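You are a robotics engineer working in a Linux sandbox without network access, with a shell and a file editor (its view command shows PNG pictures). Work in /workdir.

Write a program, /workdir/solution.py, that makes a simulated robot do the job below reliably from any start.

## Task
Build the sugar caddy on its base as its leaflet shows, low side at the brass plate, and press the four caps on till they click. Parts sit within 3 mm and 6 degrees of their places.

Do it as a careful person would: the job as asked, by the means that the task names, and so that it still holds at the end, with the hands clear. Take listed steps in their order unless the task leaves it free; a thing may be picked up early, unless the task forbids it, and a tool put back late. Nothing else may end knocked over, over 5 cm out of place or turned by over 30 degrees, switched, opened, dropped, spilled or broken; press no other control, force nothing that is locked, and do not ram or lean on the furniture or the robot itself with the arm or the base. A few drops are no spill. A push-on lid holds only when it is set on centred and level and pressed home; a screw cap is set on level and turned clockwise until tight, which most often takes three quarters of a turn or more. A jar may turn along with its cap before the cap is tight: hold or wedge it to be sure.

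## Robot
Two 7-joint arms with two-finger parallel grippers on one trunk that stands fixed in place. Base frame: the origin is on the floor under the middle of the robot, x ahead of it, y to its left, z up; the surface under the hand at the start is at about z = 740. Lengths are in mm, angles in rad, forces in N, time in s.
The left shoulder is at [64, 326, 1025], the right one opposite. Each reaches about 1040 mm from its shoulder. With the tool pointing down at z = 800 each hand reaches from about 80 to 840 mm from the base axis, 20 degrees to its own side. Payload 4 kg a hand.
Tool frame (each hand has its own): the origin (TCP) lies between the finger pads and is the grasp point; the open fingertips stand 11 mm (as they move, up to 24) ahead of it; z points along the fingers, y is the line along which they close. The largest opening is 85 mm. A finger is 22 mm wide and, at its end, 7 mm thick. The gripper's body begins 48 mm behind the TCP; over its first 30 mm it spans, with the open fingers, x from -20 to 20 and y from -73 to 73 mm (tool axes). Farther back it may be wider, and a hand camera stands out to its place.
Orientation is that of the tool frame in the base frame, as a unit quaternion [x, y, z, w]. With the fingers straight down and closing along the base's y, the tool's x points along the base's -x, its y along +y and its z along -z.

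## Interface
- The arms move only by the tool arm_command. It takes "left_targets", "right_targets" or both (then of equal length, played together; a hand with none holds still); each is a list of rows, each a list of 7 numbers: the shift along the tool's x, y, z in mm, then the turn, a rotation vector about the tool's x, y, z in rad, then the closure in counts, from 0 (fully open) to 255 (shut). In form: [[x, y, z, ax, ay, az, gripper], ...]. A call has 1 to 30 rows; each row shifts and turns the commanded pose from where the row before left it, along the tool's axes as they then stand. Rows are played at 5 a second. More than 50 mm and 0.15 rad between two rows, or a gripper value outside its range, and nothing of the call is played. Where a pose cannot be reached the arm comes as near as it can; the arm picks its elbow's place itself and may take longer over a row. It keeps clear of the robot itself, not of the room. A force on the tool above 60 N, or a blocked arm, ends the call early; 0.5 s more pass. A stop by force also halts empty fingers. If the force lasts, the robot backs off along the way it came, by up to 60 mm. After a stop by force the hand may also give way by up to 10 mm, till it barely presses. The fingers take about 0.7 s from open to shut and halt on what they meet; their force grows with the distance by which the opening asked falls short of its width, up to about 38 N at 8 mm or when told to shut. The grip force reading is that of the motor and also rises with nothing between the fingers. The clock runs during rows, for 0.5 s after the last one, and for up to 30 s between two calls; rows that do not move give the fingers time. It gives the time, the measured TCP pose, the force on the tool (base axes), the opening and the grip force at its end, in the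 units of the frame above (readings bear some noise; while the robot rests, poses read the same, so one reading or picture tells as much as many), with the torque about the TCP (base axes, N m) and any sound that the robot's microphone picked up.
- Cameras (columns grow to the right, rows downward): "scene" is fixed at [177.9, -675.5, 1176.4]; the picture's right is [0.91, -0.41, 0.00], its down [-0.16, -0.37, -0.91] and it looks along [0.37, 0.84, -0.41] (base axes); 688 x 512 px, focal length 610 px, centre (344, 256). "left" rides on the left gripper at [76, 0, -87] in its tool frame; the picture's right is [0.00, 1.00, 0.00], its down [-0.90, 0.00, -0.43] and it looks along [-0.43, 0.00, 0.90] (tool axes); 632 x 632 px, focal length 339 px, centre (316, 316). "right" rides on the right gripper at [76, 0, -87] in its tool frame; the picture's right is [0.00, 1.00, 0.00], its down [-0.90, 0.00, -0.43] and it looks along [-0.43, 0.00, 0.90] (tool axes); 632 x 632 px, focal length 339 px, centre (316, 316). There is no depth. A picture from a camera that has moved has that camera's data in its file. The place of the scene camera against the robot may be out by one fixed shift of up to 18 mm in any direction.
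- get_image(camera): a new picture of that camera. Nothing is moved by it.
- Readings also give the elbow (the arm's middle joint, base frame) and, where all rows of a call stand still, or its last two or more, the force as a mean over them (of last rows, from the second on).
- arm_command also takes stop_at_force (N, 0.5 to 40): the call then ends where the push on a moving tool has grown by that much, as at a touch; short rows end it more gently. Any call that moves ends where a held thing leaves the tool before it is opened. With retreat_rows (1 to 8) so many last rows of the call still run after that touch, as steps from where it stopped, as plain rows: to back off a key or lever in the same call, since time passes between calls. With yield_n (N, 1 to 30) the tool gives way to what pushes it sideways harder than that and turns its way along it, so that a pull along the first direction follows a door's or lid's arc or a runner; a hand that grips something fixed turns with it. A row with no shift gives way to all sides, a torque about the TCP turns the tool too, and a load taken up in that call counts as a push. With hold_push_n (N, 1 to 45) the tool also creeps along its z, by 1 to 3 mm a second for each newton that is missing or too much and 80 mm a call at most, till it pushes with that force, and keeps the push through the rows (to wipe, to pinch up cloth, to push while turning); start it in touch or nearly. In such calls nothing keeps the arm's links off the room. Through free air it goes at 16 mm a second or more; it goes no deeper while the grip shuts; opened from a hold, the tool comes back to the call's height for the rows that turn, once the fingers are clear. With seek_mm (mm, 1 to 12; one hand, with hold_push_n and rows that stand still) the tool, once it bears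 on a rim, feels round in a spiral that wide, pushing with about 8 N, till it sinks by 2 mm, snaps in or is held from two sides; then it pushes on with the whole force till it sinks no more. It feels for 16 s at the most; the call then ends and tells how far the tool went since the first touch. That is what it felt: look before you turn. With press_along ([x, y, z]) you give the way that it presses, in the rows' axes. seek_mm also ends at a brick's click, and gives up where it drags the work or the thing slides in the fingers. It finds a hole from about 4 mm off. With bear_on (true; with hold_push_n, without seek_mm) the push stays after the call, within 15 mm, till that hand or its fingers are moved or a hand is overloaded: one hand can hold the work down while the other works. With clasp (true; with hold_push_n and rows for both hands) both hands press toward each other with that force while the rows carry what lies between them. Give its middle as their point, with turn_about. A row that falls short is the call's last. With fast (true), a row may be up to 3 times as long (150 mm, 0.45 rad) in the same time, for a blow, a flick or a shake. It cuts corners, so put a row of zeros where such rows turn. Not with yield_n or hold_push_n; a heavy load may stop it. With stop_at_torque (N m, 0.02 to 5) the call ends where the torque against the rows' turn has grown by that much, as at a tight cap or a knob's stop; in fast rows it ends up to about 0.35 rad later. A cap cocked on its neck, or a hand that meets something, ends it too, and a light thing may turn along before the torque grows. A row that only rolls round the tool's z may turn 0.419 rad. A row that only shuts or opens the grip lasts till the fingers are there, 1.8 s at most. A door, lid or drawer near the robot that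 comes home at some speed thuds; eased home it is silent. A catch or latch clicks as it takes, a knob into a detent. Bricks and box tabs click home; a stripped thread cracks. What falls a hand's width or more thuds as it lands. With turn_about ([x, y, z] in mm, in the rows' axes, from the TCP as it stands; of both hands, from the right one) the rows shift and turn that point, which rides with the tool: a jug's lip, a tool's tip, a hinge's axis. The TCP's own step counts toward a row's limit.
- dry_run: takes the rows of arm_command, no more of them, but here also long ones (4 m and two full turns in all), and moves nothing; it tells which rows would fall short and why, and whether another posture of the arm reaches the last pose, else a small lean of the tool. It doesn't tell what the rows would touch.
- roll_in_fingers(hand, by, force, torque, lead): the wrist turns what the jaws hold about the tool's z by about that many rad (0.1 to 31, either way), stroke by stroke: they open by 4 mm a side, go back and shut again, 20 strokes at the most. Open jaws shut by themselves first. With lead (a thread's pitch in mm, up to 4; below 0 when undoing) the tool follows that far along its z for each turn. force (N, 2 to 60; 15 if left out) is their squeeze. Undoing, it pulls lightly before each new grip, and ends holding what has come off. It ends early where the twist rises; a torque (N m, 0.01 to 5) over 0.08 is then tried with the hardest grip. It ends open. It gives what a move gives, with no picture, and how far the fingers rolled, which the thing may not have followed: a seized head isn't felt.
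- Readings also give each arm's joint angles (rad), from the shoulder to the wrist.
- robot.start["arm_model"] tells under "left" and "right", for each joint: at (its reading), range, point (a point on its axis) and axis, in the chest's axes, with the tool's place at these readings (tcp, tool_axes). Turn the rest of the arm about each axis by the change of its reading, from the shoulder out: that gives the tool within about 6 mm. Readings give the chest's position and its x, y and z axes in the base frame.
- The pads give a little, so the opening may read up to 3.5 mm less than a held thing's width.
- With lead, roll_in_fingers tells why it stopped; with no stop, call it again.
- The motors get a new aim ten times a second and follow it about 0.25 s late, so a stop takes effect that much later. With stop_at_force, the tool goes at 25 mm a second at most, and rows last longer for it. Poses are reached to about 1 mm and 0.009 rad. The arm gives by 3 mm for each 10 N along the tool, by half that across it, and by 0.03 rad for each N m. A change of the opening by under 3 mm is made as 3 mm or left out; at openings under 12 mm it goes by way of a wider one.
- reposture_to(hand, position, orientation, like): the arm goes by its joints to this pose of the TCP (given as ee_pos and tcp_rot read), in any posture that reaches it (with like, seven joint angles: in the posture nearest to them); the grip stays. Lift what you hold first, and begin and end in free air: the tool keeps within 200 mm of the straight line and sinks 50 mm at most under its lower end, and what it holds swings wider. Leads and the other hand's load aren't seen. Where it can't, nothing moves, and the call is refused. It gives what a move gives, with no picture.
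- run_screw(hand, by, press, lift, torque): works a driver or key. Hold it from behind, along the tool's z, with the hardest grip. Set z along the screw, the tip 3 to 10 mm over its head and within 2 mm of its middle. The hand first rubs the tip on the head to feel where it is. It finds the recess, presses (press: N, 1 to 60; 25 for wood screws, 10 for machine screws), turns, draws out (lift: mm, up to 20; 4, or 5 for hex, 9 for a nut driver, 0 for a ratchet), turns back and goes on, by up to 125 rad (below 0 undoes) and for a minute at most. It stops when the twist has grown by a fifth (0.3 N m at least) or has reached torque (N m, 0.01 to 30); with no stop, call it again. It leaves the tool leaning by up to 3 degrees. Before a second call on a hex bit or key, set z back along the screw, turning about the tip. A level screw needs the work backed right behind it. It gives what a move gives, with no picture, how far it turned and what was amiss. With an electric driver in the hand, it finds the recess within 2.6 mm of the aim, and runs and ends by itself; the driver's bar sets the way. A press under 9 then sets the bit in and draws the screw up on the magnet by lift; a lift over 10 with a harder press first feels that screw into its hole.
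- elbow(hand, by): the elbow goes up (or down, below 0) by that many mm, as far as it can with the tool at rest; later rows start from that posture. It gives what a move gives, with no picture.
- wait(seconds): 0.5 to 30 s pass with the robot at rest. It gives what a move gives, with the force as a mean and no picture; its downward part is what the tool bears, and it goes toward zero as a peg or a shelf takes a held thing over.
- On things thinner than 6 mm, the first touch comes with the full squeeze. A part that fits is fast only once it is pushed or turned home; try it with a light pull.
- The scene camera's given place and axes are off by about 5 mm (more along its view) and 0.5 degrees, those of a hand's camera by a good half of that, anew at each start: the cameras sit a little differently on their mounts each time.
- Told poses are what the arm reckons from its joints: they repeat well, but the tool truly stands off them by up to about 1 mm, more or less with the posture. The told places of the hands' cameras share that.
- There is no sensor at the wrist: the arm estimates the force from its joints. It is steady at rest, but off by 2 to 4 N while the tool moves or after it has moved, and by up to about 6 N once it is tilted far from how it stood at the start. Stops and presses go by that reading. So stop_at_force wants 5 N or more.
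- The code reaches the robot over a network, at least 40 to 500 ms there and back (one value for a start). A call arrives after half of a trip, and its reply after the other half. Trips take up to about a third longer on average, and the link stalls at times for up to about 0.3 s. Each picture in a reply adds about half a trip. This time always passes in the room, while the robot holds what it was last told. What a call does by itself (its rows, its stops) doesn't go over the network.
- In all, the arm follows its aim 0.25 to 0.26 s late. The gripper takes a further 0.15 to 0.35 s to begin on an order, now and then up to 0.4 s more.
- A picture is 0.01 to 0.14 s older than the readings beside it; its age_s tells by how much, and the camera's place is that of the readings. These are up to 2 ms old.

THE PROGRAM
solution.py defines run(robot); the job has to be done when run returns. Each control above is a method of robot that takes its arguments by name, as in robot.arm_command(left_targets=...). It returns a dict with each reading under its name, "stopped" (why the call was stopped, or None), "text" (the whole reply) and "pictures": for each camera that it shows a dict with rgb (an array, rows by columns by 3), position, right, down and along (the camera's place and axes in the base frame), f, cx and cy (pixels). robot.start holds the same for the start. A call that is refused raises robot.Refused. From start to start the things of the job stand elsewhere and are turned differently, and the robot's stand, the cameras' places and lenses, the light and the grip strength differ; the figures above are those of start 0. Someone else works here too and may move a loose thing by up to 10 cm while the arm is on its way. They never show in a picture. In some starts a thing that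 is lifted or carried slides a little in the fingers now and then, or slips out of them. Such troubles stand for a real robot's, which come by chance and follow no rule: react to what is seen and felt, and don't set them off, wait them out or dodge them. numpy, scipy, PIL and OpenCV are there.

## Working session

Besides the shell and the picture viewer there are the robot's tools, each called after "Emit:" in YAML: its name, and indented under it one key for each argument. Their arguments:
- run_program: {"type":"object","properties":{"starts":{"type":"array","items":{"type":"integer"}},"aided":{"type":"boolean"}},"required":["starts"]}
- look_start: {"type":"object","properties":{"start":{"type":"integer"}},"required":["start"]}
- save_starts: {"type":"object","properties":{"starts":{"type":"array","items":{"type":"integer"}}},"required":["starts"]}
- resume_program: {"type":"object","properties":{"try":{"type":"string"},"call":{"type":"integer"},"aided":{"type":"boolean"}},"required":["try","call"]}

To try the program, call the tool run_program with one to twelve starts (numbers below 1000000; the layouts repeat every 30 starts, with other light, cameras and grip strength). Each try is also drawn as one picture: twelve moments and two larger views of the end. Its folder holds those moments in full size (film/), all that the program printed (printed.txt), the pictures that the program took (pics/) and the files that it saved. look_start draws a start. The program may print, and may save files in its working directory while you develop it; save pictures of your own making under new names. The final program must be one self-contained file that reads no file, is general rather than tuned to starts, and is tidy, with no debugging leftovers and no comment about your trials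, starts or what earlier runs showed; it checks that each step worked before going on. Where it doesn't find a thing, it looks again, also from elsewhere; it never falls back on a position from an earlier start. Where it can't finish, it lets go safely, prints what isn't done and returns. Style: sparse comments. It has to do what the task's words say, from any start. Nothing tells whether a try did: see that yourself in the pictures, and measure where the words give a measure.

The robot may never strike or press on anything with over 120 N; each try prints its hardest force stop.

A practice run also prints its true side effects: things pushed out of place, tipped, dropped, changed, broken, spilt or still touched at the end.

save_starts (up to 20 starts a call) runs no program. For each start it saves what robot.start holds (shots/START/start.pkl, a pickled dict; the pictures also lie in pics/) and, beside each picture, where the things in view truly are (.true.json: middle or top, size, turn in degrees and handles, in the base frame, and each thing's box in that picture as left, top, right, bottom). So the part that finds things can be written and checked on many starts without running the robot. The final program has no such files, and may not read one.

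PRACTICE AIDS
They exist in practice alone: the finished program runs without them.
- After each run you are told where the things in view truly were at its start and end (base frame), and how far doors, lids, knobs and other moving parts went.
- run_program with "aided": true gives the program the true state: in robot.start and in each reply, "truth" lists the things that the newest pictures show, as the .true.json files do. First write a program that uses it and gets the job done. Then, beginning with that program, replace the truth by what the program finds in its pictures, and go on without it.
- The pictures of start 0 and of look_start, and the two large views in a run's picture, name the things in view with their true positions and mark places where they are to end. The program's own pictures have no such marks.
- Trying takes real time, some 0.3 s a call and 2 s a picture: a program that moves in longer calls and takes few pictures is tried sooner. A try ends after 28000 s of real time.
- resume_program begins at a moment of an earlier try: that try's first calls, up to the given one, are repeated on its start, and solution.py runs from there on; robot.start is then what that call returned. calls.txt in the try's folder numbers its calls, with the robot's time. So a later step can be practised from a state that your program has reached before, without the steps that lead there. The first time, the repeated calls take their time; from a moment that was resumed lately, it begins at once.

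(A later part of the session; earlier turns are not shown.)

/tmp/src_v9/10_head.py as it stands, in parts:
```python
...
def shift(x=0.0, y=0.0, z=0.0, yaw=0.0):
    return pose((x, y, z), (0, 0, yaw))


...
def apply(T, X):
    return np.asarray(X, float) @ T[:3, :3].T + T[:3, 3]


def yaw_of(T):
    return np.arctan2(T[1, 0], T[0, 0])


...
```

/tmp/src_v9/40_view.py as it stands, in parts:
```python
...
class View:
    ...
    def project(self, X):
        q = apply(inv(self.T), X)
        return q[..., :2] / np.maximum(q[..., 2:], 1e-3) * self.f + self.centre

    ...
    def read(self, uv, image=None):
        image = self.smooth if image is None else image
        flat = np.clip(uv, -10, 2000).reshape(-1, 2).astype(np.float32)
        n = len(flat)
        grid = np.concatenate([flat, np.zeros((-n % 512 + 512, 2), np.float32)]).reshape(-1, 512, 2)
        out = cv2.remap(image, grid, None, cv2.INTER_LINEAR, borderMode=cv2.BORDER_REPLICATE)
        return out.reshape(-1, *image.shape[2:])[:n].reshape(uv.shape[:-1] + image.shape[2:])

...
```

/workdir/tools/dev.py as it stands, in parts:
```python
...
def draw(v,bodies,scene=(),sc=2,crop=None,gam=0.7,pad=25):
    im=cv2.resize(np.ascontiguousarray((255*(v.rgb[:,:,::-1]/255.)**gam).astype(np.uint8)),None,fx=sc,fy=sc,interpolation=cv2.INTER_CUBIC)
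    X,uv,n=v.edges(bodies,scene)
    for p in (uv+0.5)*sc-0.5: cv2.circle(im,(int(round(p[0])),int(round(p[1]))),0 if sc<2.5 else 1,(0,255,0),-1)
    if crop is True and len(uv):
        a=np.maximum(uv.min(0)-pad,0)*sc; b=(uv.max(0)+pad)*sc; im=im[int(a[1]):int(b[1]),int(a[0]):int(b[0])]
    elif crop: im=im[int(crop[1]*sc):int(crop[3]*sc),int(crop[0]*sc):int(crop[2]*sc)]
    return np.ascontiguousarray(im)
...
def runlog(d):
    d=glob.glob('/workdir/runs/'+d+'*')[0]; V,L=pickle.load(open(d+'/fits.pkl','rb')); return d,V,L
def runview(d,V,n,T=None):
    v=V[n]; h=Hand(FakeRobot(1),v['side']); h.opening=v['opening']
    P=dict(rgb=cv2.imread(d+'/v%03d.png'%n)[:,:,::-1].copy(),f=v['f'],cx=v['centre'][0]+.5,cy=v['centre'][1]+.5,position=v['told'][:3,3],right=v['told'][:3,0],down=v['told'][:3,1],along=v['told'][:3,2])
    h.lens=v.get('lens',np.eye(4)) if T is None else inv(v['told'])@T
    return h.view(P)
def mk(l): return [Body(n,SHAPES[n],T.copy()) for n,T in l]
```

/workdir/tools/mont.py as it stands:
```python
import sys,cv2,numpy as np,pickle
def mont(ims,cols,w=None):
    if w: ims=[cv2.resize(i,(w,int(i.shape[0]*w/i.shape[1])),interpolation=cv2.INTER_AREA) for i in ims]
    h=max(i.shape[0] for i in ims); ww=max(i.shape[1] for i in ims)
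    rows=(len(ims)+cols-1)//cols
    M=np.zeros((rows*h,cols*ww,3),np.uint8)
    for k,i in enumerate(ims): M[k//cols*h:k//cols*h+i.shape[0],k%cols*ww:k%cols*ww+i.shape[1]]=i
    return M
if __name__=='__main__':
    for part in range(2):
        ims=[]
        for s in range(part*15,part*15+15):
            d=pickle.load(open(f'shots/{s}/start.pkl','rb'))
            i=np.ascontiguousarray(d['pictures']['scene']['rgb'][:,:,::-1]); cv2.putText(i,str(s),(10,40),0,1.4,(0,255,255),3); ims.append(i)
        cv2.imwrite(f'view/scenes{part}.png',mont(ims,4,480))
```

Emit:
run_program:
  starts: [331,333,335,337,339,341,342,343,344,346,354,357]

```text
start 331: the program ran to its end; ended at 1073 s after 670 calls; force stops 0; side effects: none; picture: runs/051_start331/film.png
truly, at the start (base frame, mm): caddy base middle [454.0, 172.0, 750.0], turned -90.0 degrees; short post middle [254.0, -84.0, 776.0], turned -76.0 degrees; short post middle [250.0, 249.0, 776.0], turned -151.0 degrees; tall post middle [261.0, 320.0, 792.0], turned -176.0 degrees; tall post middle [240.0, 127.0, 792.0], turned -82.0 degrees; low front board middle [405.0, 512.0, 775.0], turned 0.0 degrees; tall back board middle [405.0, 416.0, 791.0], turned 0.0 degrees; long divider middle [405.0, 464.0, 777.0], turned 0.0 degrees; long divider middle [405.0, 368.0, 777.0], turned 0.0 degrees; sloped end board middle [460.0, -68.0, 790.0], turned 0.0 degrees; sloped end board middle [460.0, -164.0, 790.0], turned 0.0 degrees; sloped divider middle [460.0, -116.0, 791.0], turned 0.0 degrees; sloped divider middle [460.0, -212.0, 791.0], turned 0.0 degrees; brass post cap middle [302.0, 90.0, 747.0], turned 19.0 degrees; brass post cap middle [319.0, -232.0, 747.0], turned 37.0 degrees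; brass post cap middle [269.0, 22.0, 747.0], turned 120.0 degrees
truly, at the end (base frame, mm): caddy base middle [454.0, 172.0, 750.0], turned -90.0 degrees; short post middle [377.0, 291.0, 784.0], turned -90.0 degrees; short post middle [376.0, 55.0, 784.0], turned 0.0 degrees; tall post middle [532.0, 54.0, 800.0], turned 90.0 degrees; tall post middle [533.0, 290.0, 800.0], turned 180.0 degrees; low front board middle [376.0, 173.0, 783.0], turned -90.0 degrees; tall back board middle [533.0, 172.0, 799.0], turned -90.0 degrees; long divider middle [481.0, 173.0, 785.0], turned 90.0 degrees; long divider middle [429.0, 173.0, 785.0], turned -90.0 degrees; sloped end board middle [454.0, 54.0, 798.0], turned 0.0 degrees; sloped end board middle [455.0, 291.0, 798.0], turned 0.0 degrees; sloped divider middle [455.0, 212.0, 799.0], turned 0.0 degrees; sloped divider middle [455.0, 134.0, 799.0], turned 0.0 degrees; brass post cap middle [377.0, 291.0, 819.0], turned -162.0 degrees; brass post cap middle [376.0, 55.0, 819.0], turned -175.0 degrees; brass post cap middle [533.0, 290.0, 851.0], turned 22.0 degrees
Setback: the cap slipped out of the fingers
Setback: the cap is not where it was

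start 333: the program ran to its end; ended at 729 s after 571 calls; force stops 0; side effects: none; picture: runs/051_start333/film.png
truly, at the start (base frame, mm): caddy base middle [604.0, 86.0, 750.0], turned -85.0 degrees; short post middle [480.0, -154.0, 776.0], turned 60.0 degrees; short post middle [392.0, -273.0, 776.0], turned -29.0 degrees; tall post middle [397.0, 244.0, 792.0], turned 46.0 degrees; tall post middle [357.0, -58.0, 792.0], turned 105.0 degrees; low front board middle [555.0, 412.0, 775.0], turned 0.0 degrees; tall back board middle [555.0, 316.0, 791.0], turned 0.0 degrees; long divider middle [555.0, 364.0, 777.0], turned 0.0 degrees; long divider middle [555.0, 268.0, 777.0], turned 0.0 degrees; sloped end board middle [610.0, -168.0, 790.0], turned 0.0 degrees; sloped end board middle [610.0, -264.0, 790.0], turned 0.0 degrees; sloped divider middle [610.0, -216.0, 791.0], turned 0.0 degrees; sloped divider middle [610.0, -312.0, 791.0], turned 0.0 degrees; brass post cap middle [413.0, -160.0, 747.0], turned 172.0 degrees; brass post cap middle [452.0, -266.0, 747.0], turned 92.0 degrees; brass post cap middle [553.0, -125.0, 747.0], turned -40.0 degrees
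truly, at the end (base frame, mm): caddy base middle [604.0, 86.0, 750.0], turned -85.0 degrees; short post middle [515.0, 196.0, 784.0], turned -85.0 degrees; short post middle [538.0, -39.0, 784.0], turned 5.0 degrees; tall post middle [670.0, 211.0, 800.0], turned -174.0 degrees; tall post middle [693.0, -24.0, 800.0], turned 95.0 degrees; low front board middle [527.0, 79.0, 783.0], turned -84.0 degrees; tall back board middle [682.0, 94.0, 799.0], turned -85.0 degrees; long divider middle [579.0, 83.0, 785.0], turned -85.0 degrees; long divider middle [631.0, 88.0, 785.0], turned -85.0 degrees; sloped end board middle [593.0, 204.0, 798.0], turned 6.0 degrees; sloped end board middle [616.0, -32.0, 798.0], turned 5.0 degrees; sloped divider middle [609.0, 47.0, 799.0], turned 5.0 degrees; sloped divider middle [601.0, 125.0, 799.0], turned 5.0 degrees; brass post cap middle [515.0, 196.0, 819.0], turned -3.0 degrees; brass post cap middle [538.0, -39.0, 819.0], turned -142.0 degrees; brass post cap middle [670.0, 211.0, 851.0], turned 145.0 degrees

start 335: the program ran to its end; ended at 1045 s after 735 calls; force stops 0; side effects: none; picture: runs/051_start335/film.png
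truly, at the start (base frame, mm): caddy base middle [453.0, 27.0, 750.0], turned 84.0 degrees; short post middle [254.0, 305.0, 776.0], turned 4.0 degrees; short post middle [268.0, -86.0, 776.0], turned 79.0 degrees; tall post middle [301.0, 453.0, 792.0], turned -101.0 degrees; tall post middle [239.0, 68.0, 792.0], turned -121.0 degrees; low front board middle [405.0, 412.0, 775.0], turned 0.0 degrees; tall back board middle [405.0, 316.0, 791.0], turned 0.0 degrees; long divider middle [405.0, 364.0, 777.0], turned 0.0 degrees; long divider middle [405.0, 268.0, 777.0], turned 0.0 degrees; sloped end board middle [460.0, -168.0, 790.0], turned 0.0 degrees; sloped end board middle [460.0, -264.0, 790.0], turned 0.0 degrees; sloped divider middle [460.0, -216.0, 791.0], turned 0.0 degrees; sloped divider middle [460.0, -312.0, 791.0], turned 0.0 degrees; brass post cap middle [234.0, -169.0, 747.0], turned -118.0 degrees; brass post cap middle [241.0, -252.0, 747.0], turned 168.0 degrees; brass post cap middle [320.0, -161.0, 747.0], turned -132.0 degrees
truly, at the end (base frame, mm): caddy base middle [453.0, 27.0, 750.0], turned 84.0 degrees; short post middle [542.0, 136.0, 784.0], turned 174.0 degrees; short post middle [519.0, -98.0, 784.0], turned 84.0 degrees; tall post middle [364.0, -83.0, 800.0], turned -6.0 degrees; tall post middle [386.0, 152.0, 800.0], turned -96.0 degrees; low front board middle [530.0, 19.0, 783.0], turned 84.0 degrees; tall back board middle [375.0, 34.0, 799.0], turned -95.0 degrees; long divider middle [478.0, 24.0, 785.0], turned 85.0 degrees; long divider middle [426.0, 29.0, 785.0], turned -95.0 degrees; sloped end board middle [464.0, 144.0, 798.0], turned 175.0 degrees; sloped end board middle [441.0, -91.0, 798.0], turned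 175.0 degrees; sloped divider middle [456.0, 66.0, 799.0], turned 174.0 degrees; sloped divider middle [448.0, -12.0, 799.0], turned 175.0 degrees; brass post cap middle [519.0, -98.0, 819.0], turned 57.0 degrees; brass post cap middle [542.0, 136.0, 819.0], turned -18.0 degrees; brass post cap middle [364.0, -83.0, 851.0], turned -138.0 degrees
Setback: the tall post slipped out of the fingers
Setback: the tall post does not go in
Setback: the tall post faces another way

start 337: the program ran to its end; ended at 246 s after 155 calls; force stops 0; side effects: none; picture: runs/051_start337/film.png
truly, at the start (base frame, mm): caddy base middle [573.0, 77.0, 750.0], turned 79.0 degrees; short post middle [450.0, 272.0, 776.0], turned -26.0 degrees; short post middle [399.0, 65.0, 776.0], turned 69.0 degrees; tall post middle [366.0, 184.0, 792.0], turned 179.0 degrees; tall post middle [417.0, 212.0, 792.0], turned -76.0 degrees; low front board middle [555.0, 462.0, 775.0], turned 0.0 degrees; tall back board middle [555.0, 366.0, 791.0], turned 0.0 degrees; long divider middle [555.0, 414.0, 777.0], turned 0.0 degrees; long divider middle [555.0, 318.0, 777.0], turned 0.0 degrees; sloped end board middle [610.0, -118.0, 790.0], turned 0.0 degrees; sloped end board middle [610.0, -214.0, 790.0], turned 0.0 degrees; sloped divider middle [610.0, -166.0, 791.0], turned 0.0 degrees; sloped divider middle [610.0, -262.0, 791.0], turned 0.0 degrees; brass post cap middle [483.0, -132.0, 747.0], turned -166.0 degrees; brass post cap middle [375.0, -200.0, 747.0], turned 38.0 degrees; brass post cap middle [420.0, -131.0, 747.0], turned 155.0 degrees
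truly, at the end (base frame, mm): caddy base middle [573.0, 77.0, 750.0], turned 79.0 degrees; short post middle [672.0, 179.0, 784.0], turned 170.0 degrees; tall post middle [366.0, 184.0, 792.0], turned 179.0 degrees; tall post middle [417.0, 212.0, 792.0], turned -76.0 degrees; low front board middle [555.0, 462.0, 775.0], turned 0.0 degrees; tall back board middle [555.0, 366.0, 791.0], turned 0.0 degrees; long divider middle [555.0, 414.0, 777.0], turned 0.0 degrees; long divider middle [555.0, 318.0, 777.0], turned 0.0 degrees; sloped end board middle [610.0, -118.0, 790.0], turned 0.0 degrees; sloped end board middle [610.0, -214.0, 790.0], turned 0.0 degrees; sloped divider middle [610.0, -166.0, 791.0], turned 0.0 degrees; sloped divider middle [610.0, -262.0, 791.0], turned 0.0 degrees; brass post cap middle [483.0, -132.0, 747.0], turned -166.0 degrees; brass post cap middle [375.0, -200.0, 747.0], turned 38.0 degrees; brass post cap middle [420.0, -131.0, 747.0], turned 155.0 degrees; brass post cap middle [463.0, -187.0, 747.0], turned -62.0 degrees
Setback: the tall post faces another way
Setback: the tall post faces another way
Setback: the tall post faces another way
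Setback: the tall post faces another way
Setback: the tall post faces another way
Setback: the tall post faces another way
Setback: the tall post faces another way
Setback: the tall post faces another way
Not done: 2 x tall post, 1 x front board, 1 x back board, 2 x end board, 2 x long divider, 2 x sloped divider, 4 x cap

start 339: the program ran to its end; ended at 1014 s after 678 calls; force stops 0; side effects: none; picture: runs/051_start339/film.png
truly, at the start (base frame, mm): caddy base middle [484.0, 98.0, 750.0], turned -86.0 degrees; short post middle [290.0, 259.0, 776.0], turned 9.0 degrees; short post middle [301.0, 122.0, 776.0], turned 110.0 degrees; tall post middle [273.0, -110.0, 792.0], turned -82.0 degrees; tall post middle [329.0, 48.0, 792.0], turned 137.0 degrees; low front board middle [455.0, 412.0, 775.0], turned 0.0 degrees; tall back board middle [455.0, 316.0, 791.0], turned 0.0 degrees; long divider middle [455.0, 364.0, 777.0], turned 0.0 degrees; long divider middle [455.0, 268.0, 777.0], turned 0.0 degrees; sloped end board middle [510.0, -168.0, 790.0], turned 0.0 degrees; sloped end board middle [510.0, -264.0, 790.0], turned 0.0 degrees; sloped divider middle [510.0, -216.0, 791.0], turned 0.0 degrees; sloped divider middle [510.0, -312.0, 791.0], turned 0.0 degrees; brass post cap middle [350.0, -177.0, 747.0], turned -1.0 degrees; brass post cap middle [386.0, -102.0, 747.0], turned -155.0 degrees; brass post cap middle [294.0, -244.0, 747.0], turned 141.0 degrees
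truly, at the end (base frame, mm): caddy base middle [484.0, 98.0, 750.0], turned -86.0 degrees; short post middle [416.0, -26.0, 784.0], turned 4.0 degrees; short post middle [398.0, 210.0, 784.0], turned -86.0 degrees; tall post middle [571.0, -14.0, 800.0], turned 94.0 degrees; tall post middle [554.0, 222.0, 800.0], turned -176.0 degrees; low front board middle [407.0, 92.0, 783.0], turned -86.0 degrees; tall back board middle [563.0, 104.0, 799.0], turned -86.0 degrees; long divider middle [459.0, 96.0, 785.0], turned -86.0 degrees; long divider middle [511.0, 100.0, 785.0], turned -86.0 degrees; sloped end board middle [494.0, -20.0, 798.0], turned 4.0 degrees; sloped end board middle [476.0, 216.0, 798.0], turned 4.0 degrees; sloped divider middle [488.0, 59.0, 799.0], turned 4.0 degrees; sloped divider middle [482.0, 137.0, 799.0], turned 4.0 degrees; brass post cap middle [398.0, 210.0, 819.0], turned -177.0 degrees; brass post cap middle [416.0, -26.0, 819.0], turned -1.0 degrees; brass post cap middle [554.0, 222.0, 851.0], turned -44.0 degrees

start 341: the program ran to its end; ended at 991 s after 661 calls; force stops 0; side effects: none; picture: runs/051_start341/film.png
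truly, at the start (base frame, mm): caddy base middle [430.0, 118.0, 750.0], turned 75.0 degrees; short post middle [243.0, 28.0, 776.0], turned -102.0 degrees; short post middle [226.0, -263.0, 776.0], turned 67.0 degrees; tall post middle [265.0, 206.0, 792.0], turned -171.0 degrees; tall post middle [230.0, 133.0, 792.0], turned 59.0 degrees; low front board middle [405.0, 462.0, 775.0], turned 0.0 degrees; tall back board middle [405.0, 366.0, 791.0], turned 0.0 degrees; long divider middle [405.0, 414.0, 777.0], turned 0.0 degrees; long divider middle [405.0, 318.0, 777.0], turned 0.0 degrees; sloped end board middle [460.0, -118.0, 790.0], turned 0.0 degrees; sloped end board middle [460.0, -214.0, 790.0], turned 0.0 degrees; sloped divider middle [460.0, -166.0, 791.0], turned 0.0 degrees; sloped divider middle [460.0, -262.0, 791.0], turned 0.0 degrees; brass post cap middle [214.0, -170.0, 747.0], turned -81.0 degrees; brass post cap middle [291.0, -320.0, 747.0], turned -127.0 degrees; brass post cap middle [283.0, -111.0, 747.0], turned -32.0 degrees
truly, at the end (base frame, mm): caddy base middle [430.0, 118.0, 750.0], turned 75.0 degrees; short post middle [474.0, -17.0, 784.0], turned 75.0 degrees; short post middle [536.0, 211.0, 784.0], turned 165.0 degrees; tall post middle [323.0, 25.0, 800.0], turned -15.0 degrees; tall post middle [386.0, 252.0, 800.0], turned -105.0 degrees; low front board middle [505.0, 96.0, 783.0], turned 75.0 degrees; tall back board middle [354.0, 139.0, 799.0], turned 75.0 degrees; long divider middle [405.0, 125.0, 785.0], turned 75.0 degrees; long divider middle [455.0, 111.0, 785.0], turned 75.0 degrees; sloped end board middle [461.0, 232.0, 798.0], turned 165.0 degrees; sloped end board middle [399.0, 4.0, 798.0],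 turned 165.0 degrees; sloped divider middle [419.0, 80.0, 799.0], turned 164.0 degrees; sloped divider middle [440.0, 156.0, 799.0], turned 164.0 degrees; brass post cap middle [474.0, -17.0, 819.0], turned 85.0 degrees; brass post cap middle [536.0, 211.0, 819.0], turned -82.0 degrees; brass post cap middle [386.0, 252.0, 851.0], turned 128.0 degrees
Setback: the cap is not between the fingers

start 342: the program ran to its end; ended at 719 s after 557 calls; force stops 0; side effects: none; picture: runs/051_start342/film.png
truly, at the start (base frame, mm): caddy base middle [532.0, 129.0, 750.0], turned -94.0 degrees; short post middle [544.0, -66.0, 776.0], turned 11.0 degrees; short post middle [372.0, 135.0, 776.0], turned -53.0 degrees; tall post middle [303.0, 182.0, 792.0], turned 122.0 degrees; tall post middle [332.0, -72.0, 792.0], turned 171.0 degrees; low front board middle [505.0, 462.0, 775.0], turned 0.0 degrees; tall back board middle [505.0, 366.0, 791.0], turned 0.0 degrees; long divider middle [505.0, 414.0, 777.0], turned 0.0 degrees; long divider middle [505.0, 318.0, 777.0], turned 0.0 degrees; sloped end board middle [560.0, -118.0, 790.0], turned 0.0 degrees; sloped end board middle [560.0, -214.0, 790.0], turned 0.0 degrees; sloped divider middle [560.0, -166.0, 791.0], turned 0.0 degrees; sloped divider middle [560.0, -262.0, 791.0], turned 0.0 degrees; brass post cap middle [322.0, -144.0, 747.0], turned 171.0 degrees; brass post cap middle [426.0, -316.0, 747.0], turned 89.0 degrees; brass post cap middle [453.0, -61.0, 747.0], turned 29.0 degrees
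truly, at the end (base frame, mm): caddy base middle [532.0, 129.0, 750.0], turned -93.0 degrees; short post middle [447.0, 16.0, 784.0], turned -3.0 degrees; short post middle [462.0, 252.0, 784.0], turned -94.0 degrees; tall post middle [617.0, 242.0, 800.0], turned 176.0 degrees; tall post middle [603.0, 6.0, 800.0], turned 86.0 degrees; low front board middle [454.0, 134.0, 783.0], turned -93.0 degrees; tall back board middle [611.0, 125.0, 799.0], turned -94.0 degrees; long divider middle [507.0, 130.0, 785.0], turned -94.0 degrees; long divider middle [559.0, 127.0, 785.0], turned -94.0 degrees; sloped end board middle [540.0, 247.0, 798.0], turned -4.0 degrees; sloped end board middle [526.0, 11.0, 798.0], turned -4.0 degrees; sloped divider middle [531.0, 90.0, 799.0], turned -4.0 degrees; sloped divider middle [535.0, 168.0, 799.0], turned -4.0 degrees; brass post cap middle [462.0, 252.0, 819.0], turned -13.0 degrees; brass post cap middle [447.0, 16.0, 819.0], turned -155.0 degrees; brass post cap middle [617.0, 242.0, 851.0], turned -124.0 degrees

start 343: the program ran to its end; ended at 887 s after 563 calls; force stops 0; side effects: none; picture: runs/051_start343/film.png
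truly, at the start (base frame, mm): caddy base middle [445.0, 31.0, 750.0], turned -80.0 degrees; short post middle [467.0, -178.0, 776.0], turned -72.0 degrees; short post middle [235.0, 224.0, 776.0], turned -132.0 degrees; tall post middle [234.0, 96.0, 792.0], turned -65.0 degrees; tall post middle [252.0, -320.0, 792.0], turned -2.0 degrees; low front board middle [405.0, 362.0, 775.0], turned 0.0 degrees; tall back board middle [405.0, 266.0, 791.0], turned 0.0 degrees; long divider middle [405.0, 314.0, 777.0], turned 0.0 degrees; long divider middle [405.0, 218.0, 777.0], turned 0.0 degrees; sloped end board middle [460.0, -218.0, 790.0], turned 0.0 degrees; sloped end board middle [460.0, -314.0, 790.0], turned 0.0 degrees; sloped divider middle [460.0, -266.0, 791.0], turned 0.0 degrees; sloped divider middle [460.0, -362.0, 791.0], turned 0.0 degrees; brass post cap middle [264.0, -76.0, 747.0], turned 70.0 degrees; brass post cap middle [267.0, -205.0, 747.0], turned -17.0 degrees; brass post cap middle [336.0, -247.0, 747.0], turned -105.0 degrees
truly, at the end (base frame, mm): caddy base middle [445.0, 32.0, 750.0], turned -80.0 degrees; short post middle [389.0, -98.0, 784.0], turned 10.0 degrees; short post middle [348.0, 134.0, 784.0], turned -80.0 degrees; tall post middle [502.0, 162.0, 800.0], turned -170.0 degrees; tall post middle [542.0, -71.0, 800.0], turned 100.0 degrees; low front board middle [369.0, 18.0, 783.0], turned -80.0 degrees; tall back board middle [522.0, 46.0, 799.0], turned 100.0 degrees; long divider middle [420.0, 27.0, 785.0], turned -80.0 degrees; long divider middle [471.0, 36.0, 785.0], turned 100.0 degrees; sloped end board middle [425.0, 148.0, 798.0], turned 10.0 degrees; sloped end board middle [466.0, -85.0, 798.0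], turned 10.0 degrees; sloped divider middle [453.0, -7.0, 799.0], turned 10.0 degrees; sloped divider middle [439.0, 70.0, 799.0], turned 10.0 degrees; brass post cap middle [348.0, 134.0, 819.0], turned 81.0 degrees; brass post cap middle [389.0, -98.0, 819.0], turned -8.0 degrees; brass post cap middle [542.0, -71.0, 851.0], turned 25.0 degrees

start 344: the program ran to its end; ended at 857 s after 634 calls; force stops 0; side effects: none; picture: runs/051_start344/film.png
truly, at the start (base frame, mm): caddy base middle [469.0, -5.0, 750.0], turned -89.0 degrees; short post middle [269.0, -94.0, 776.0], turned -123.0 degrees; short post middle [383.0, -363.0, 776.0], turned 102.0 degrees; tall post middle [275.0, -1.0, 792.0], turned 141.0 degrees; tall post middle [316.0, -174.0, 792.0], turned -3.0 degrees; low front board middle [455.0, 312.0, 775.0], turned 0.0 degrees; tall back board middle [455.0, 216.0, 791.0], turned 0.0 degrees; long divider middle [455.0, 264.0, 777.0], turned 0.0 degrees; long divider middle [455.0, 168.0, 777.0], turned 0.0 degrees; sloped end board middle [510.0, -268.0, 790.0], turned 0.0 degrees; sloped end board middle [510.0, -364.0, 790.0], turned 0.0 degrees; sloped divider middle [510.0, -316.0, 791.0], turned 0.0 degrees; sloped divider middle [510.0, -412.0, 791.0], turned 0.0 degrees; brass post cap middle [301.0, -226.0, 747.0], turned -118.0 degrees; brass post cap middle [266.0, -469.0, 747.0], turned 144.0 degrees; brass post cap middle [464.0, -216.0, 747.0], turned -62.0 degrees
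truly, at the end (base frame, mm): caddy base middle [469.0, -6.0, 750.0], turned -89.0 degrees; short post middle [389.0, 111.0, 784.0], turned -89.0 degrees; short post middle [393.0, -125.0, 784.0], turned 1.0 degrees; tall post middle [549.0, -122.0, 800.0], turned 91.0 degrees; tall post middle [545.0, 114.0, 800.0], turned -179.0 degrees; low front board middle [391.0, -7.0, 783.0], turned -89.0 degrees; tall back board middle [547.0, -4.0, 799.0], turned 91.0 degrees; long divider middle [443.0, -6.0, 785.0], turned 91.0 degrees; long divider middle [495.0, -5.0, 785.0], turned 91.0 degrees; sloped end board middle [471.0, -124.0, 798.0], turned 1.0 degrees; sloped end board middle [467.0, 113.0, 798.0], turned 1.0 degrees; sloped divider middle [469.0, 33.0, 799.0], turned 1.0 degrees; sloped divider middle [470.0, -45.0, 799.0], turned 1.0 degrees; brass post cap middle [389.0, 111.0, 819.0], turned 63.0 degrees; brass post cap middle [393.0, -125.0, 819.0], turned 175.0 degrees; brass post cap middle [545.0, 114.0, 851.0], turned 29.0 degrees
Setback: the sloped divider caught on an edge and tipped in the fingers
Setback: the sloped divider cannot be put down

start 346: the program ran to its end; ended at 1061 s after 667 calls; force stops 0; side effects: none; picture: runs/051_start346/film.png
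truly, at the start (base frame, mm): caddy base middle [431.0, -80.0, 750.0], turned -92.0 degrees; short post middle [249.0, -122.0, 776.0], turned 148.0 degrees; short post middle [264.0, 75.0, 776.0], turned -15.0 degrees; tall post middle [286.0, -175.0, 792.0], turned 159.0 degrees; tall post middle [209.0, -191.0, 792.0], turned 179.0 degrees; low front board middle [405.0, 312.0, 775.0], turned 0.0 degrees; tall back board middle [405.0, 216.0, 791.0], turned 0.0 degrees; long divider middle [405.0, 264.0, 777.0], turned 0.0 degrees; long divider middle [405.0, 168.0, 777.0], turned 0.0 degrees; sloped end board middle [460.0, -268.0, 790.0], turned 0.0 degrees; sloped end board middle [460.0, -364.0, 790.0], turned 0.0 degrees; sloped divider middle [460.0, -316.0, 791.0], turned 0.0 degrees; sloped divider middle [460.0, -412.0, 791.0], turned 0.0 degrees; brass post cap middle [247.0, -249.0, 747.0], turned -82.0 degrees; brass post cap middle [255.0, -450.0, 747.0], turned 72.0 degrees; brass post cap middle [322.0, -269.0, 747.0], turned -93.0 degrees
truly, at the end (base frame, mm): caddy base middle [432.0, -80.0, 750.0], turned -92.0 degrees; short post middle [349.0, -195.0, 784.0], turned -2.0 degrees; short post middle [359.0, 41.0, 784.0], turned -92.0 degrees; tall post middle [505.0, -201.0, 800.0], turned 88.0 degrees; tall post middle [515.0, 35.0, 800.0], turned 178.0 degrees; low front board middle [354.0, -78.0, 783.0], turned 88.0 degrees; tall back board middle [510.0, -84.0, 799.0], turned 88.0 degrees; long divider middle [407.0, -80.0, 785.0], turned 88.0 degrees; long divider middle [458.0, -82.0, 785.0], turned -92.0 degrees; sloped end board middle [428.0, -198.0, 798.0], turned -2.0 degrees; sloped end board middle [437.0, 38.0, 798.0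], turned -3.0 degrees; sloped divider middle [431.0, -120.0, 799.0], turned -2.0 degrees; sloped divider middle [434.0, -41.0, 799.0], turned -2.0 degrees; brass post cap middle [349.0, -195.0, 819.0], turned -83.0 degrees; brass post cap middle [359.0, 41.0, 819.0], turned 101.0 degrees; brass post cap middle [515.0, 35.0, 851.0], turned -155.0 degrees
Setback: the cap is not where it was

start 354: the program ran to its end; ended at 826 s after 568 calls; force stops 0; side effects: none; picture: runs/051_start354/film.png
truly, at the start (base frame, mm): caddy base middle [452.0, 131.0, 750.0], turned -92.0 degrees; short post middle [220.0, 162.0, 776.0], turned 71.0 degrees; short post middle [320.0, -53.0, 776.0], turned 137.0 degrees; tall post middle [287.0, 226.0, 792.0], turned -128.0 degrees; tall post middle [255.0, 99.0, 792.0], turned 164.0 degrees; low front board middle [405.0, 462.0, 775.0], turned 0.0 degrees; tall back board middle [405.0, 366.0, 791.0], turned 0.0 degrees; long divider middle [405.0, 414.0, 777.0], turned 0.0 degrees; long divider middle [405.0, 318.0, 777.0], turned 0.0 degrees; sloped end board middle [460.0, -118.0, 790.0], turned 0.0 degrees; sloped end board middle [460.0, -214.0, 790.0], turned 0.0 degrees; sloped divider middle [460.0, -166.0, 791.0], turned 0.0 degrees; sloped divider middle [460.0, -262.0, 791.0], turned 0.0 degrees; brass post cap middle [250.0, -142.0, 747.0], turned 125.0 degrees; brass post cap middle [254.0, -244.0, 747.0], turned 1.0 degrees; brass post cap middle [316.0, -232.0, 747.0], turned 68.0 degrees
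truly, at the end (base frame, mm): caddy base middle [452.0, 131.0, 750.0], turned -92.0 degrees; short post middle [370.0, 16.0, 784.0], turned -2.0 degrees; short post middle [378.0, 252.0, 784.0], turned -92.0 degrees; tall post middle [526.0, 10.0, 800.0], turned 88.0 degrees; tall post middle [534.0, 247.0, 800.0], turned 178.0 degrees; low front board middle [373.0, 134.0, 783.0], turned -92.0 degrees; tall back board middle [530.0, 129.0, 799.0], turned -92.0 degrees; long divider middle [478.0, 130.0, 785.0], turned 88.0 degrees; long divider middle [426.0, 132.0, 785.0], turned -92.0 degrees; sloped end board middle [455.0, 250.0, 798.0], turned -2.0 degrees; sloped end board middle [448.0, 13.0, 798.0], turned -2.0 degrees; sloped divider middle [451.0, 92.0, 799.0], turned -2.0 degrees; sloped divider middle [453.0, 171.0, 799.0], turned -2.0 degrees; brass post cap middle [378.0, 252.0, 819.0], turned -57.0 degrees; brass post cap middle [370.0, 16.0, 819.0], turned -1.0 degrees; brass post cap middle [526.0, 10.0, 851.0], turned 158.0 degrees

start 357: the program ran to its end; ended at 1146 s after 822 calls; force stops 0; side effects: none; picture: runs/051_start357/film.png
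truly, at the start (base frame, mm): caddy base middle [436.0, 129.0, 750.0], turned -80.0 degrees; short post middle [343.0, -67.0, 776.0], turned 60.0 degrees; short post middle [269.0, 17.0, 776.0], turned 112.0 degrees; tall post middle [218.0, 211.0, 792.0], turned -161.0 degrees; tall post middle [246.0, 310.0, 792.0], turned 126.0 degrees; low front board middle [405.0, 462.0, 775.0], turned 0.0 degrees; tall back board middle [405.0, 366.0, 791.0], turned 0.0 degrees; long divider middle [405.0, 414.0, 777.0], turned 0.0 degrees; long divider middle [405.0, 318.0, 777.0], turned 0.0 degrees; sloped end board middle [460.0, -118.0, 790.0], turned 0.0 degrees; sloped end board middle [460.0, -214.0, 790.0], turned 0.0 degrees; sloped divider middle [460.0, -166.0, 791.0], turned 0.0 degrees; sloped divider middle [460.0, -262.0, 791.0], turned 0.0 degrees; brass post cap middle [287.0, -107.0, 747.0], turned -62.0 degrees; brass post cap middle [299.0, -183.0, 747.0], turned 32.0 degrees; brass post cap middle [223.0, -123.0, 747.0], turned 112.0 degrees
truly, at the end (base frame, mm): caddy base middle [436.0, 129.0, 750.0], turned -80.0 degrees; short post middle [379.0, -1.0, 784.0], turned 10.0 degrees; short post middle [339.0, 232.0, 784.0], turned -81.0 degrees; tall post middle [493.0, 259.0, 800.0], turned -171.0 degrees; tall post middle [533.0, 26.0, 800.0], turned 100.0 degrees; low front board middle [359.0, 116.0, 783.0], turned -80.0 degrees; tall back board middle [512.0, 142.0, 799.0], turned -80.0 degrees; long divider middle [461.0, 133.0, 785.0], turned -80.0 degrees; long divider middle [410.0, 124.0, 785.0], turned 100.0 degrees; sloped end board middle [416.0, 246.0, 798.0], turned 10.0 degrees; sloped end board middle [456.0, 12.0, 798.0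], turned 10.0 degrees; sloped divider middle [442.0, 91.0, 799.0], turned 10.0 degrees; sloped divider middle [429.0, 168.0, 799.0], turned 10.0 degrees; brass post cap middle [339.0, 232.0, 819.0], turned 127.0 degrees; brass post cap middle [379.0, -1.0, 819.0], turned 41.0 degrees; brass post cap middle [533.0, 26.0, 851.0], turned -162.0 degrees
Setback: the long divider caught on an edge and tipped in the fingers
Setback: no cap is at hand
```

```bash
cd /workdir; tail -42 runs/051_start337/log.txt | cut -c1-140; sed -n '/^def post_contrast\|^def groove/,$p' src/60_find.py | head -5; sed -n 100,185p src/60_find.py
```

```text
p25 c95 caddy 0.89 308 [-0.66 -2.33 0.40 | -0.3 0.6 3.2]
p25 c95 load 0 0.94 108 [0.54 0.02 -1.78 | -0.4 1.5 0.1]
p25 c95 load 15 0.61 131 [0.59 -0.00 -0.32 | -0.4 -1.4 -0.0]
p26 c97 caddy 0.80 213 [0.27 0.42 -0.11 | -0.0 0.2 -2.0]
p26 c97 load 0 0.93 108 [0.42 0.05 -1.69 | -0.6 3.0 0.2]
p26 c97 load 15 0.75 108 [0.38 0.02 -3.82 | -0.4 -0.4 -0.0]
p26 c97 align [0.04 0.15 -0.09 | -2.9 -3.0 -2.5]
p26 c98 down -0.71 [-0.20 -1.70 2.30]
p27 c103 caddy 0.91 682 [0.29 0.62 0.24 | 0.7 -0.2 -0.2]
p27 c103 placed short post 0.00 0.57 19 [-0.12 0.14 -0.01 | -0.4 -0.4 -0.2]
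p27 c108 EVENT 194.10 None stopped in row 7 (left hand): the force on the tool changed by as much as was asked; the commanded pose now li 0.
p27 c111 pressed  [-2.20 0.30 15.40] [1.11 -0.42 -1.33]
p27 c113 felt -1.33
p27 c113 ===== tall post left 0 [416.89 212.50 740.00] [118.00 78.00 -12.00] -0.00
p28 c117 see 0.91 [0.64 -0.03 0.00 | 0.0 0.0 48.1]
p29 c119 see 0.87 [-0.18 -0.39 0.00 | -0.0 -0.0 -1577.4]
p29 c119 SETBACK the tall post faces another way 
p29 c119 ===== tall post left 0 [416.56 211.94 740.00] [118.00 78.00 -12.00] -0.00
p30 c123 see 0.90 [-0.38 0.26 0.00 | 0.0 0.0 1577.1]
p30 c123 SETBACK the tall post faces another way 
p30 c123 ===== tall post left 0 [416.98 211.77 740.00] [118.00 78.00 -12.00] -0.00
p31 c127 see 0.90 [-0.27 0.01 0.00 | 0.0 0.0 -0.6]
p32 c129 see 0.88 [0.02 -0.31 0.00 | -0.0 -0.0 -1573.2]
p32 c129 SETBACK the tall post faces another way 
p32 c129 ===== tall post left 0 [416.63 211.94 740.00] [118.00 78.00 -12.00] -0.00
p33 c133 see 0.89 [-0.39 0.17 0.00 | 0.0 0.0 1574.5]
p33 c133 SETBACK the tall post faces another way 
p33 c133 ===== tall post left 0 [417.05 211.86 740.00] [118.00 78.00 -12.00] -0.00
p34 c137 see 0.91 [0.02 -0.22 0.00 | 0.0 0.0 0.8]
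p35 c139 see 0.88 [-0.01 0.03 0.00 | -0.0 -0.0 -1578.2]
p35 c139 SETBACK the tall post faces another way 
p35 c139 ===== tall post left 0 [416.87 211.80 740.00] [118.00 78.00 -12.00] -0.00
p36 c143 see 0.89 [-0.07 0.01 0.00 | 0.0 0.0 1576.0]
p36 c143 SETBACK the tall post faces another way 
p36 c143 ===== tall post left 0 [416.94 211.81 740.00] [118.00 78.00 -12.00] -0.00
p37 c147 see 0.89 [-0.00 -0.18 0.00 | 0.0 0.0 3.7]
p38 c149 see 0.87 [-0.20 -0.21 0.00 | -0.0 -0.0 -1583.3]
p38 c149 SETBACK the tall post faces another way 
p38 c149 ===== tall post left 0 [416.52 211.92 740.00] [118.00 78.00 -12.00] -0.00
p39 c153 see 0.89 [-0.05 0.36 0.00 | 0.0 0.0 1579.9]
p39 c153 SETBACK the tall post faces another way 
p39 c155 cpu 37.51
    views = [view for view in views if view.shows(view.project(p), 15)]
    return sorted(views, key=lambda view: norm(view.T[:3, 3] - p))[:number]


def over(body, X, margin):
    """Which points lie over or under the body, or within the margin of that."""
    return (abs(apply(inv(body.T), X)[..., :2]) < body.shape.high[:2] + margin).all(-1)


def find_base(views, bodies, scene, yaws):
    """Locates the base, which leads the bodies, with all that stands on it."""
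    image = evidence(views, "wood", [TABLE + BASE_THICK], scene)
    points = np.vstack([rim_points(135, 95), rim_points(100, 60), rim_points(147, 107)])
    poses = match([(image, points, np.repeat((1, 0.3, -1), 60))], yaws, TABLE + BASE_THICK)
    return best_fit(nearest(views, poses[0][:3, 3]), bodies, scene, poses, (4, 4, 1.5, 0.002, 0.002, 0.025))


def find_rack(views, names, scene):
    """A rack, followed by its boards, and how well they fit."""
    boards = [Body(name, SHAPES[name], shift(y=RACK_PITCH * k)) for k, name in enumerate(names)]
    layers = []
    for body in boards:
        half, y = body.shape.high[0], body.T[1, 3]
        for share in (-0.8, 0, 0.8):
            x = share * half + np.linspace(-12, 12, 7)
            x = np.r_[x, np.sign(share) * (half + np.array([7, 12]))] if share else x
            image = evidence(views, "red" if "divider" in body.name else "pale",
                             [RACK_FLOOR + top_of(body.name, share * half) - 2], scene)
            layers.append((image, np.c_[x, np.full(len(x), y)], np.where(abs(x) < half, 1, -1)))
    poses = match(layers, np.radians(np.arange(-180, 180, 3)), RACK_FLOOR)
    views = nearest(views, apply(poses[0], (0, 1.5 * RACK_PITCH, 40)))
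    bodies = [Body("rack", SHAPES["rack"], np.eye(4))] + boards
    return bodies, best_fit(views, bodies, scene, poses, (4, 4, 1.5, 0.002, 0.002, 0.025))


def fit_post(views, post, scene):
    """Shifts and turns a standing post onto the edges, grooves and all, and tells how well it fits."""
    start, tried = post.T, []
    for turn in (0, PI / 4, PI / 8, -PI / 8):
        best_fit(views, [post], scene, [start @ shift(yaw=turn)], (2.5, 2.5, 0.8, 0.002, 0.002, 0.12))
        quarters = [post.T @ shift(yaw=k * PI / 2) for k in range(4)]
        tried.append((best_fit(views, [post], scene, quarters, (0.8, 0.8, 0.8, 0.002, 0.002, 0.03)), post.T))
        if tried[-1][0] > 0.88:
            break
    support, T = max(tried, key=lambda t: t[0])
    post.T = levelled(T, start[2, 3])
    return support


def find_posts(views, scene, wanted, base=None):
    """Posts that stand on the table, or else on the base, and are not in the scene yet, the surest first."""
    floor = TABLE + BASE_THICK * bool(base)
    image = evidence(views, "dark", floor + np.array([12, 30, 48]), [body for body in scene if body is not base])
    if base:
        image[~over(base, np.dstack([GRID, image]), 0)] = -1
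    spots = [np.r_[GRID[i], floor] for i, score in peaks(cv2.blur(image, (9, 9)), wanted + 2, 32) if score > 0.1]
    stand_ins = [Body("short post", SHAPES["short post"], shift(*p)) for p in spots[:wanted]]
    found = []
    for k, p in enumerate(spots):
        if near := nearest(views, p + (0, 0, 64)):
            kinds = [Body(name, SHAPES[name], shift(*p)) for name in ("short post", "tall post")]
            others = scene + stand_ins[:k] + stand_ins[k + 1:]
            found.append(max(((fit_post(near, post, others), post) for post in kinds), key=lambda t: t[0]))
    return sorted(found, key=lambda t: -t[0])


def find_caps(views, scene, wanted):
    image = cv2.blur(evidence(views, "brass", [TABLE + 8], scene), (9, 9))
    found = []
    for i, score in peaks(image, wanted + 2, 28):
        cap, near = Body("cap", SHAPES["cap"], np.eye(4)), nearest(views, np.r_[GRID[i], TABLE + 8])
        if score > 0.2 and near:
            found.append((best_fit(near, [cap], scene, [shift(*GRID[i], TABLE)], (2.5, 2.5, 0.8) + (1e-3,) * 3), cap))
            cap.T = levelled(cap.T, TABLE)
    return sorted(found, key=lambda t: -t[0])


def plate_contrast(view, T, scene):
    """How much yellower the middle of the base's face at -y is than its flanks; None if it is hidden."""
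    X = np.array([(x, -101, z) for x in np.arange(-110, 111, 2.0) for z in (-6, -9, -12)])
    x = abs(X[:, 0])
    X = apply(T, X)
    yellow, red = hues(view.read(view.project(X)))
    ok = view.clear(X, scene)
    middle, flanks = ((yellow - 1.5 * red)[ok & where] for where in (x < 42, x > 52))
    return np.median(middle) - np.median(flanks) if min(len(middle), len(flanks)) > 40 else None
```

```bash
cd /workdir; python3 tools/fits.py 051_start337 5 3 28:240,230,400,390 29:240,230,400,390 30:240,230,400,390 28:240,230,400,390: 29:240,230,400,390: 30:240,230,400,390: 2>&1 | tail -2; cat > /tmp/t35.py <<'E'
exec(open('/workdir/tools/dev.py').read())
d,V,L=runlog('051_start337'); ims=[]
for n in (28,29):
    F=[l for l in L if l['n']==n]; print(n,[('%.0f'%np.degrees(yaw_of(l['bodies'][0][1])),'%.3f'%l['support'],l['count']) for l in F])
    v=runview(d,V,n); p=v.project(apply(F[-1]['bodies'][0][1],(0,0,80))).astype(int)
    crop=(p[0]-70,p[1]-60,p[0]+70,p[1]+90)
    ims.append(draw(v,mk([('cap',shift(0,0,0))]),sc=4,crop=crop))
    for l in sorted(F[1:5],key=lambda l:-l['support'])[:2]: ims.append(draw(v,mk(l['bodies']),mk(l['scene']),sc=4,crop=crop))
cv2.imwrite('/workdir/view/a.png',mont(ims,3))
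E
python3 /tmp/t35.py
```

```text
28 [('-77', '0.908', 462), ('-77', '0.912', 462), ('14', '0.849', 457), ('104', '0.772', 237), ('-166', '0.865', 243)]
29 [('-77', '0.877', 453), ('-77', '0.867', 453), ('14', '0.820', 453), ('104', '0.802', 227), ('-167', '0.869', 228), ('-26', '0.381', 616), ('-26', '0.386', 616), ('64', '0.338', 448), ('156', '0.309', 286), ('-117', '0.314', 455), ('-65', '0.560', 429), ('-71', '0.790', 455), ('21', '0.648', 452), ('113', '0.643', 229), ('-153', '0.725', 414), ('-90', '0.660', 450), ('-90', '0.669', 422), ('-0', '0.715', 588), ('90', '0.702', 415), ('180', '0.646', 300)]
```

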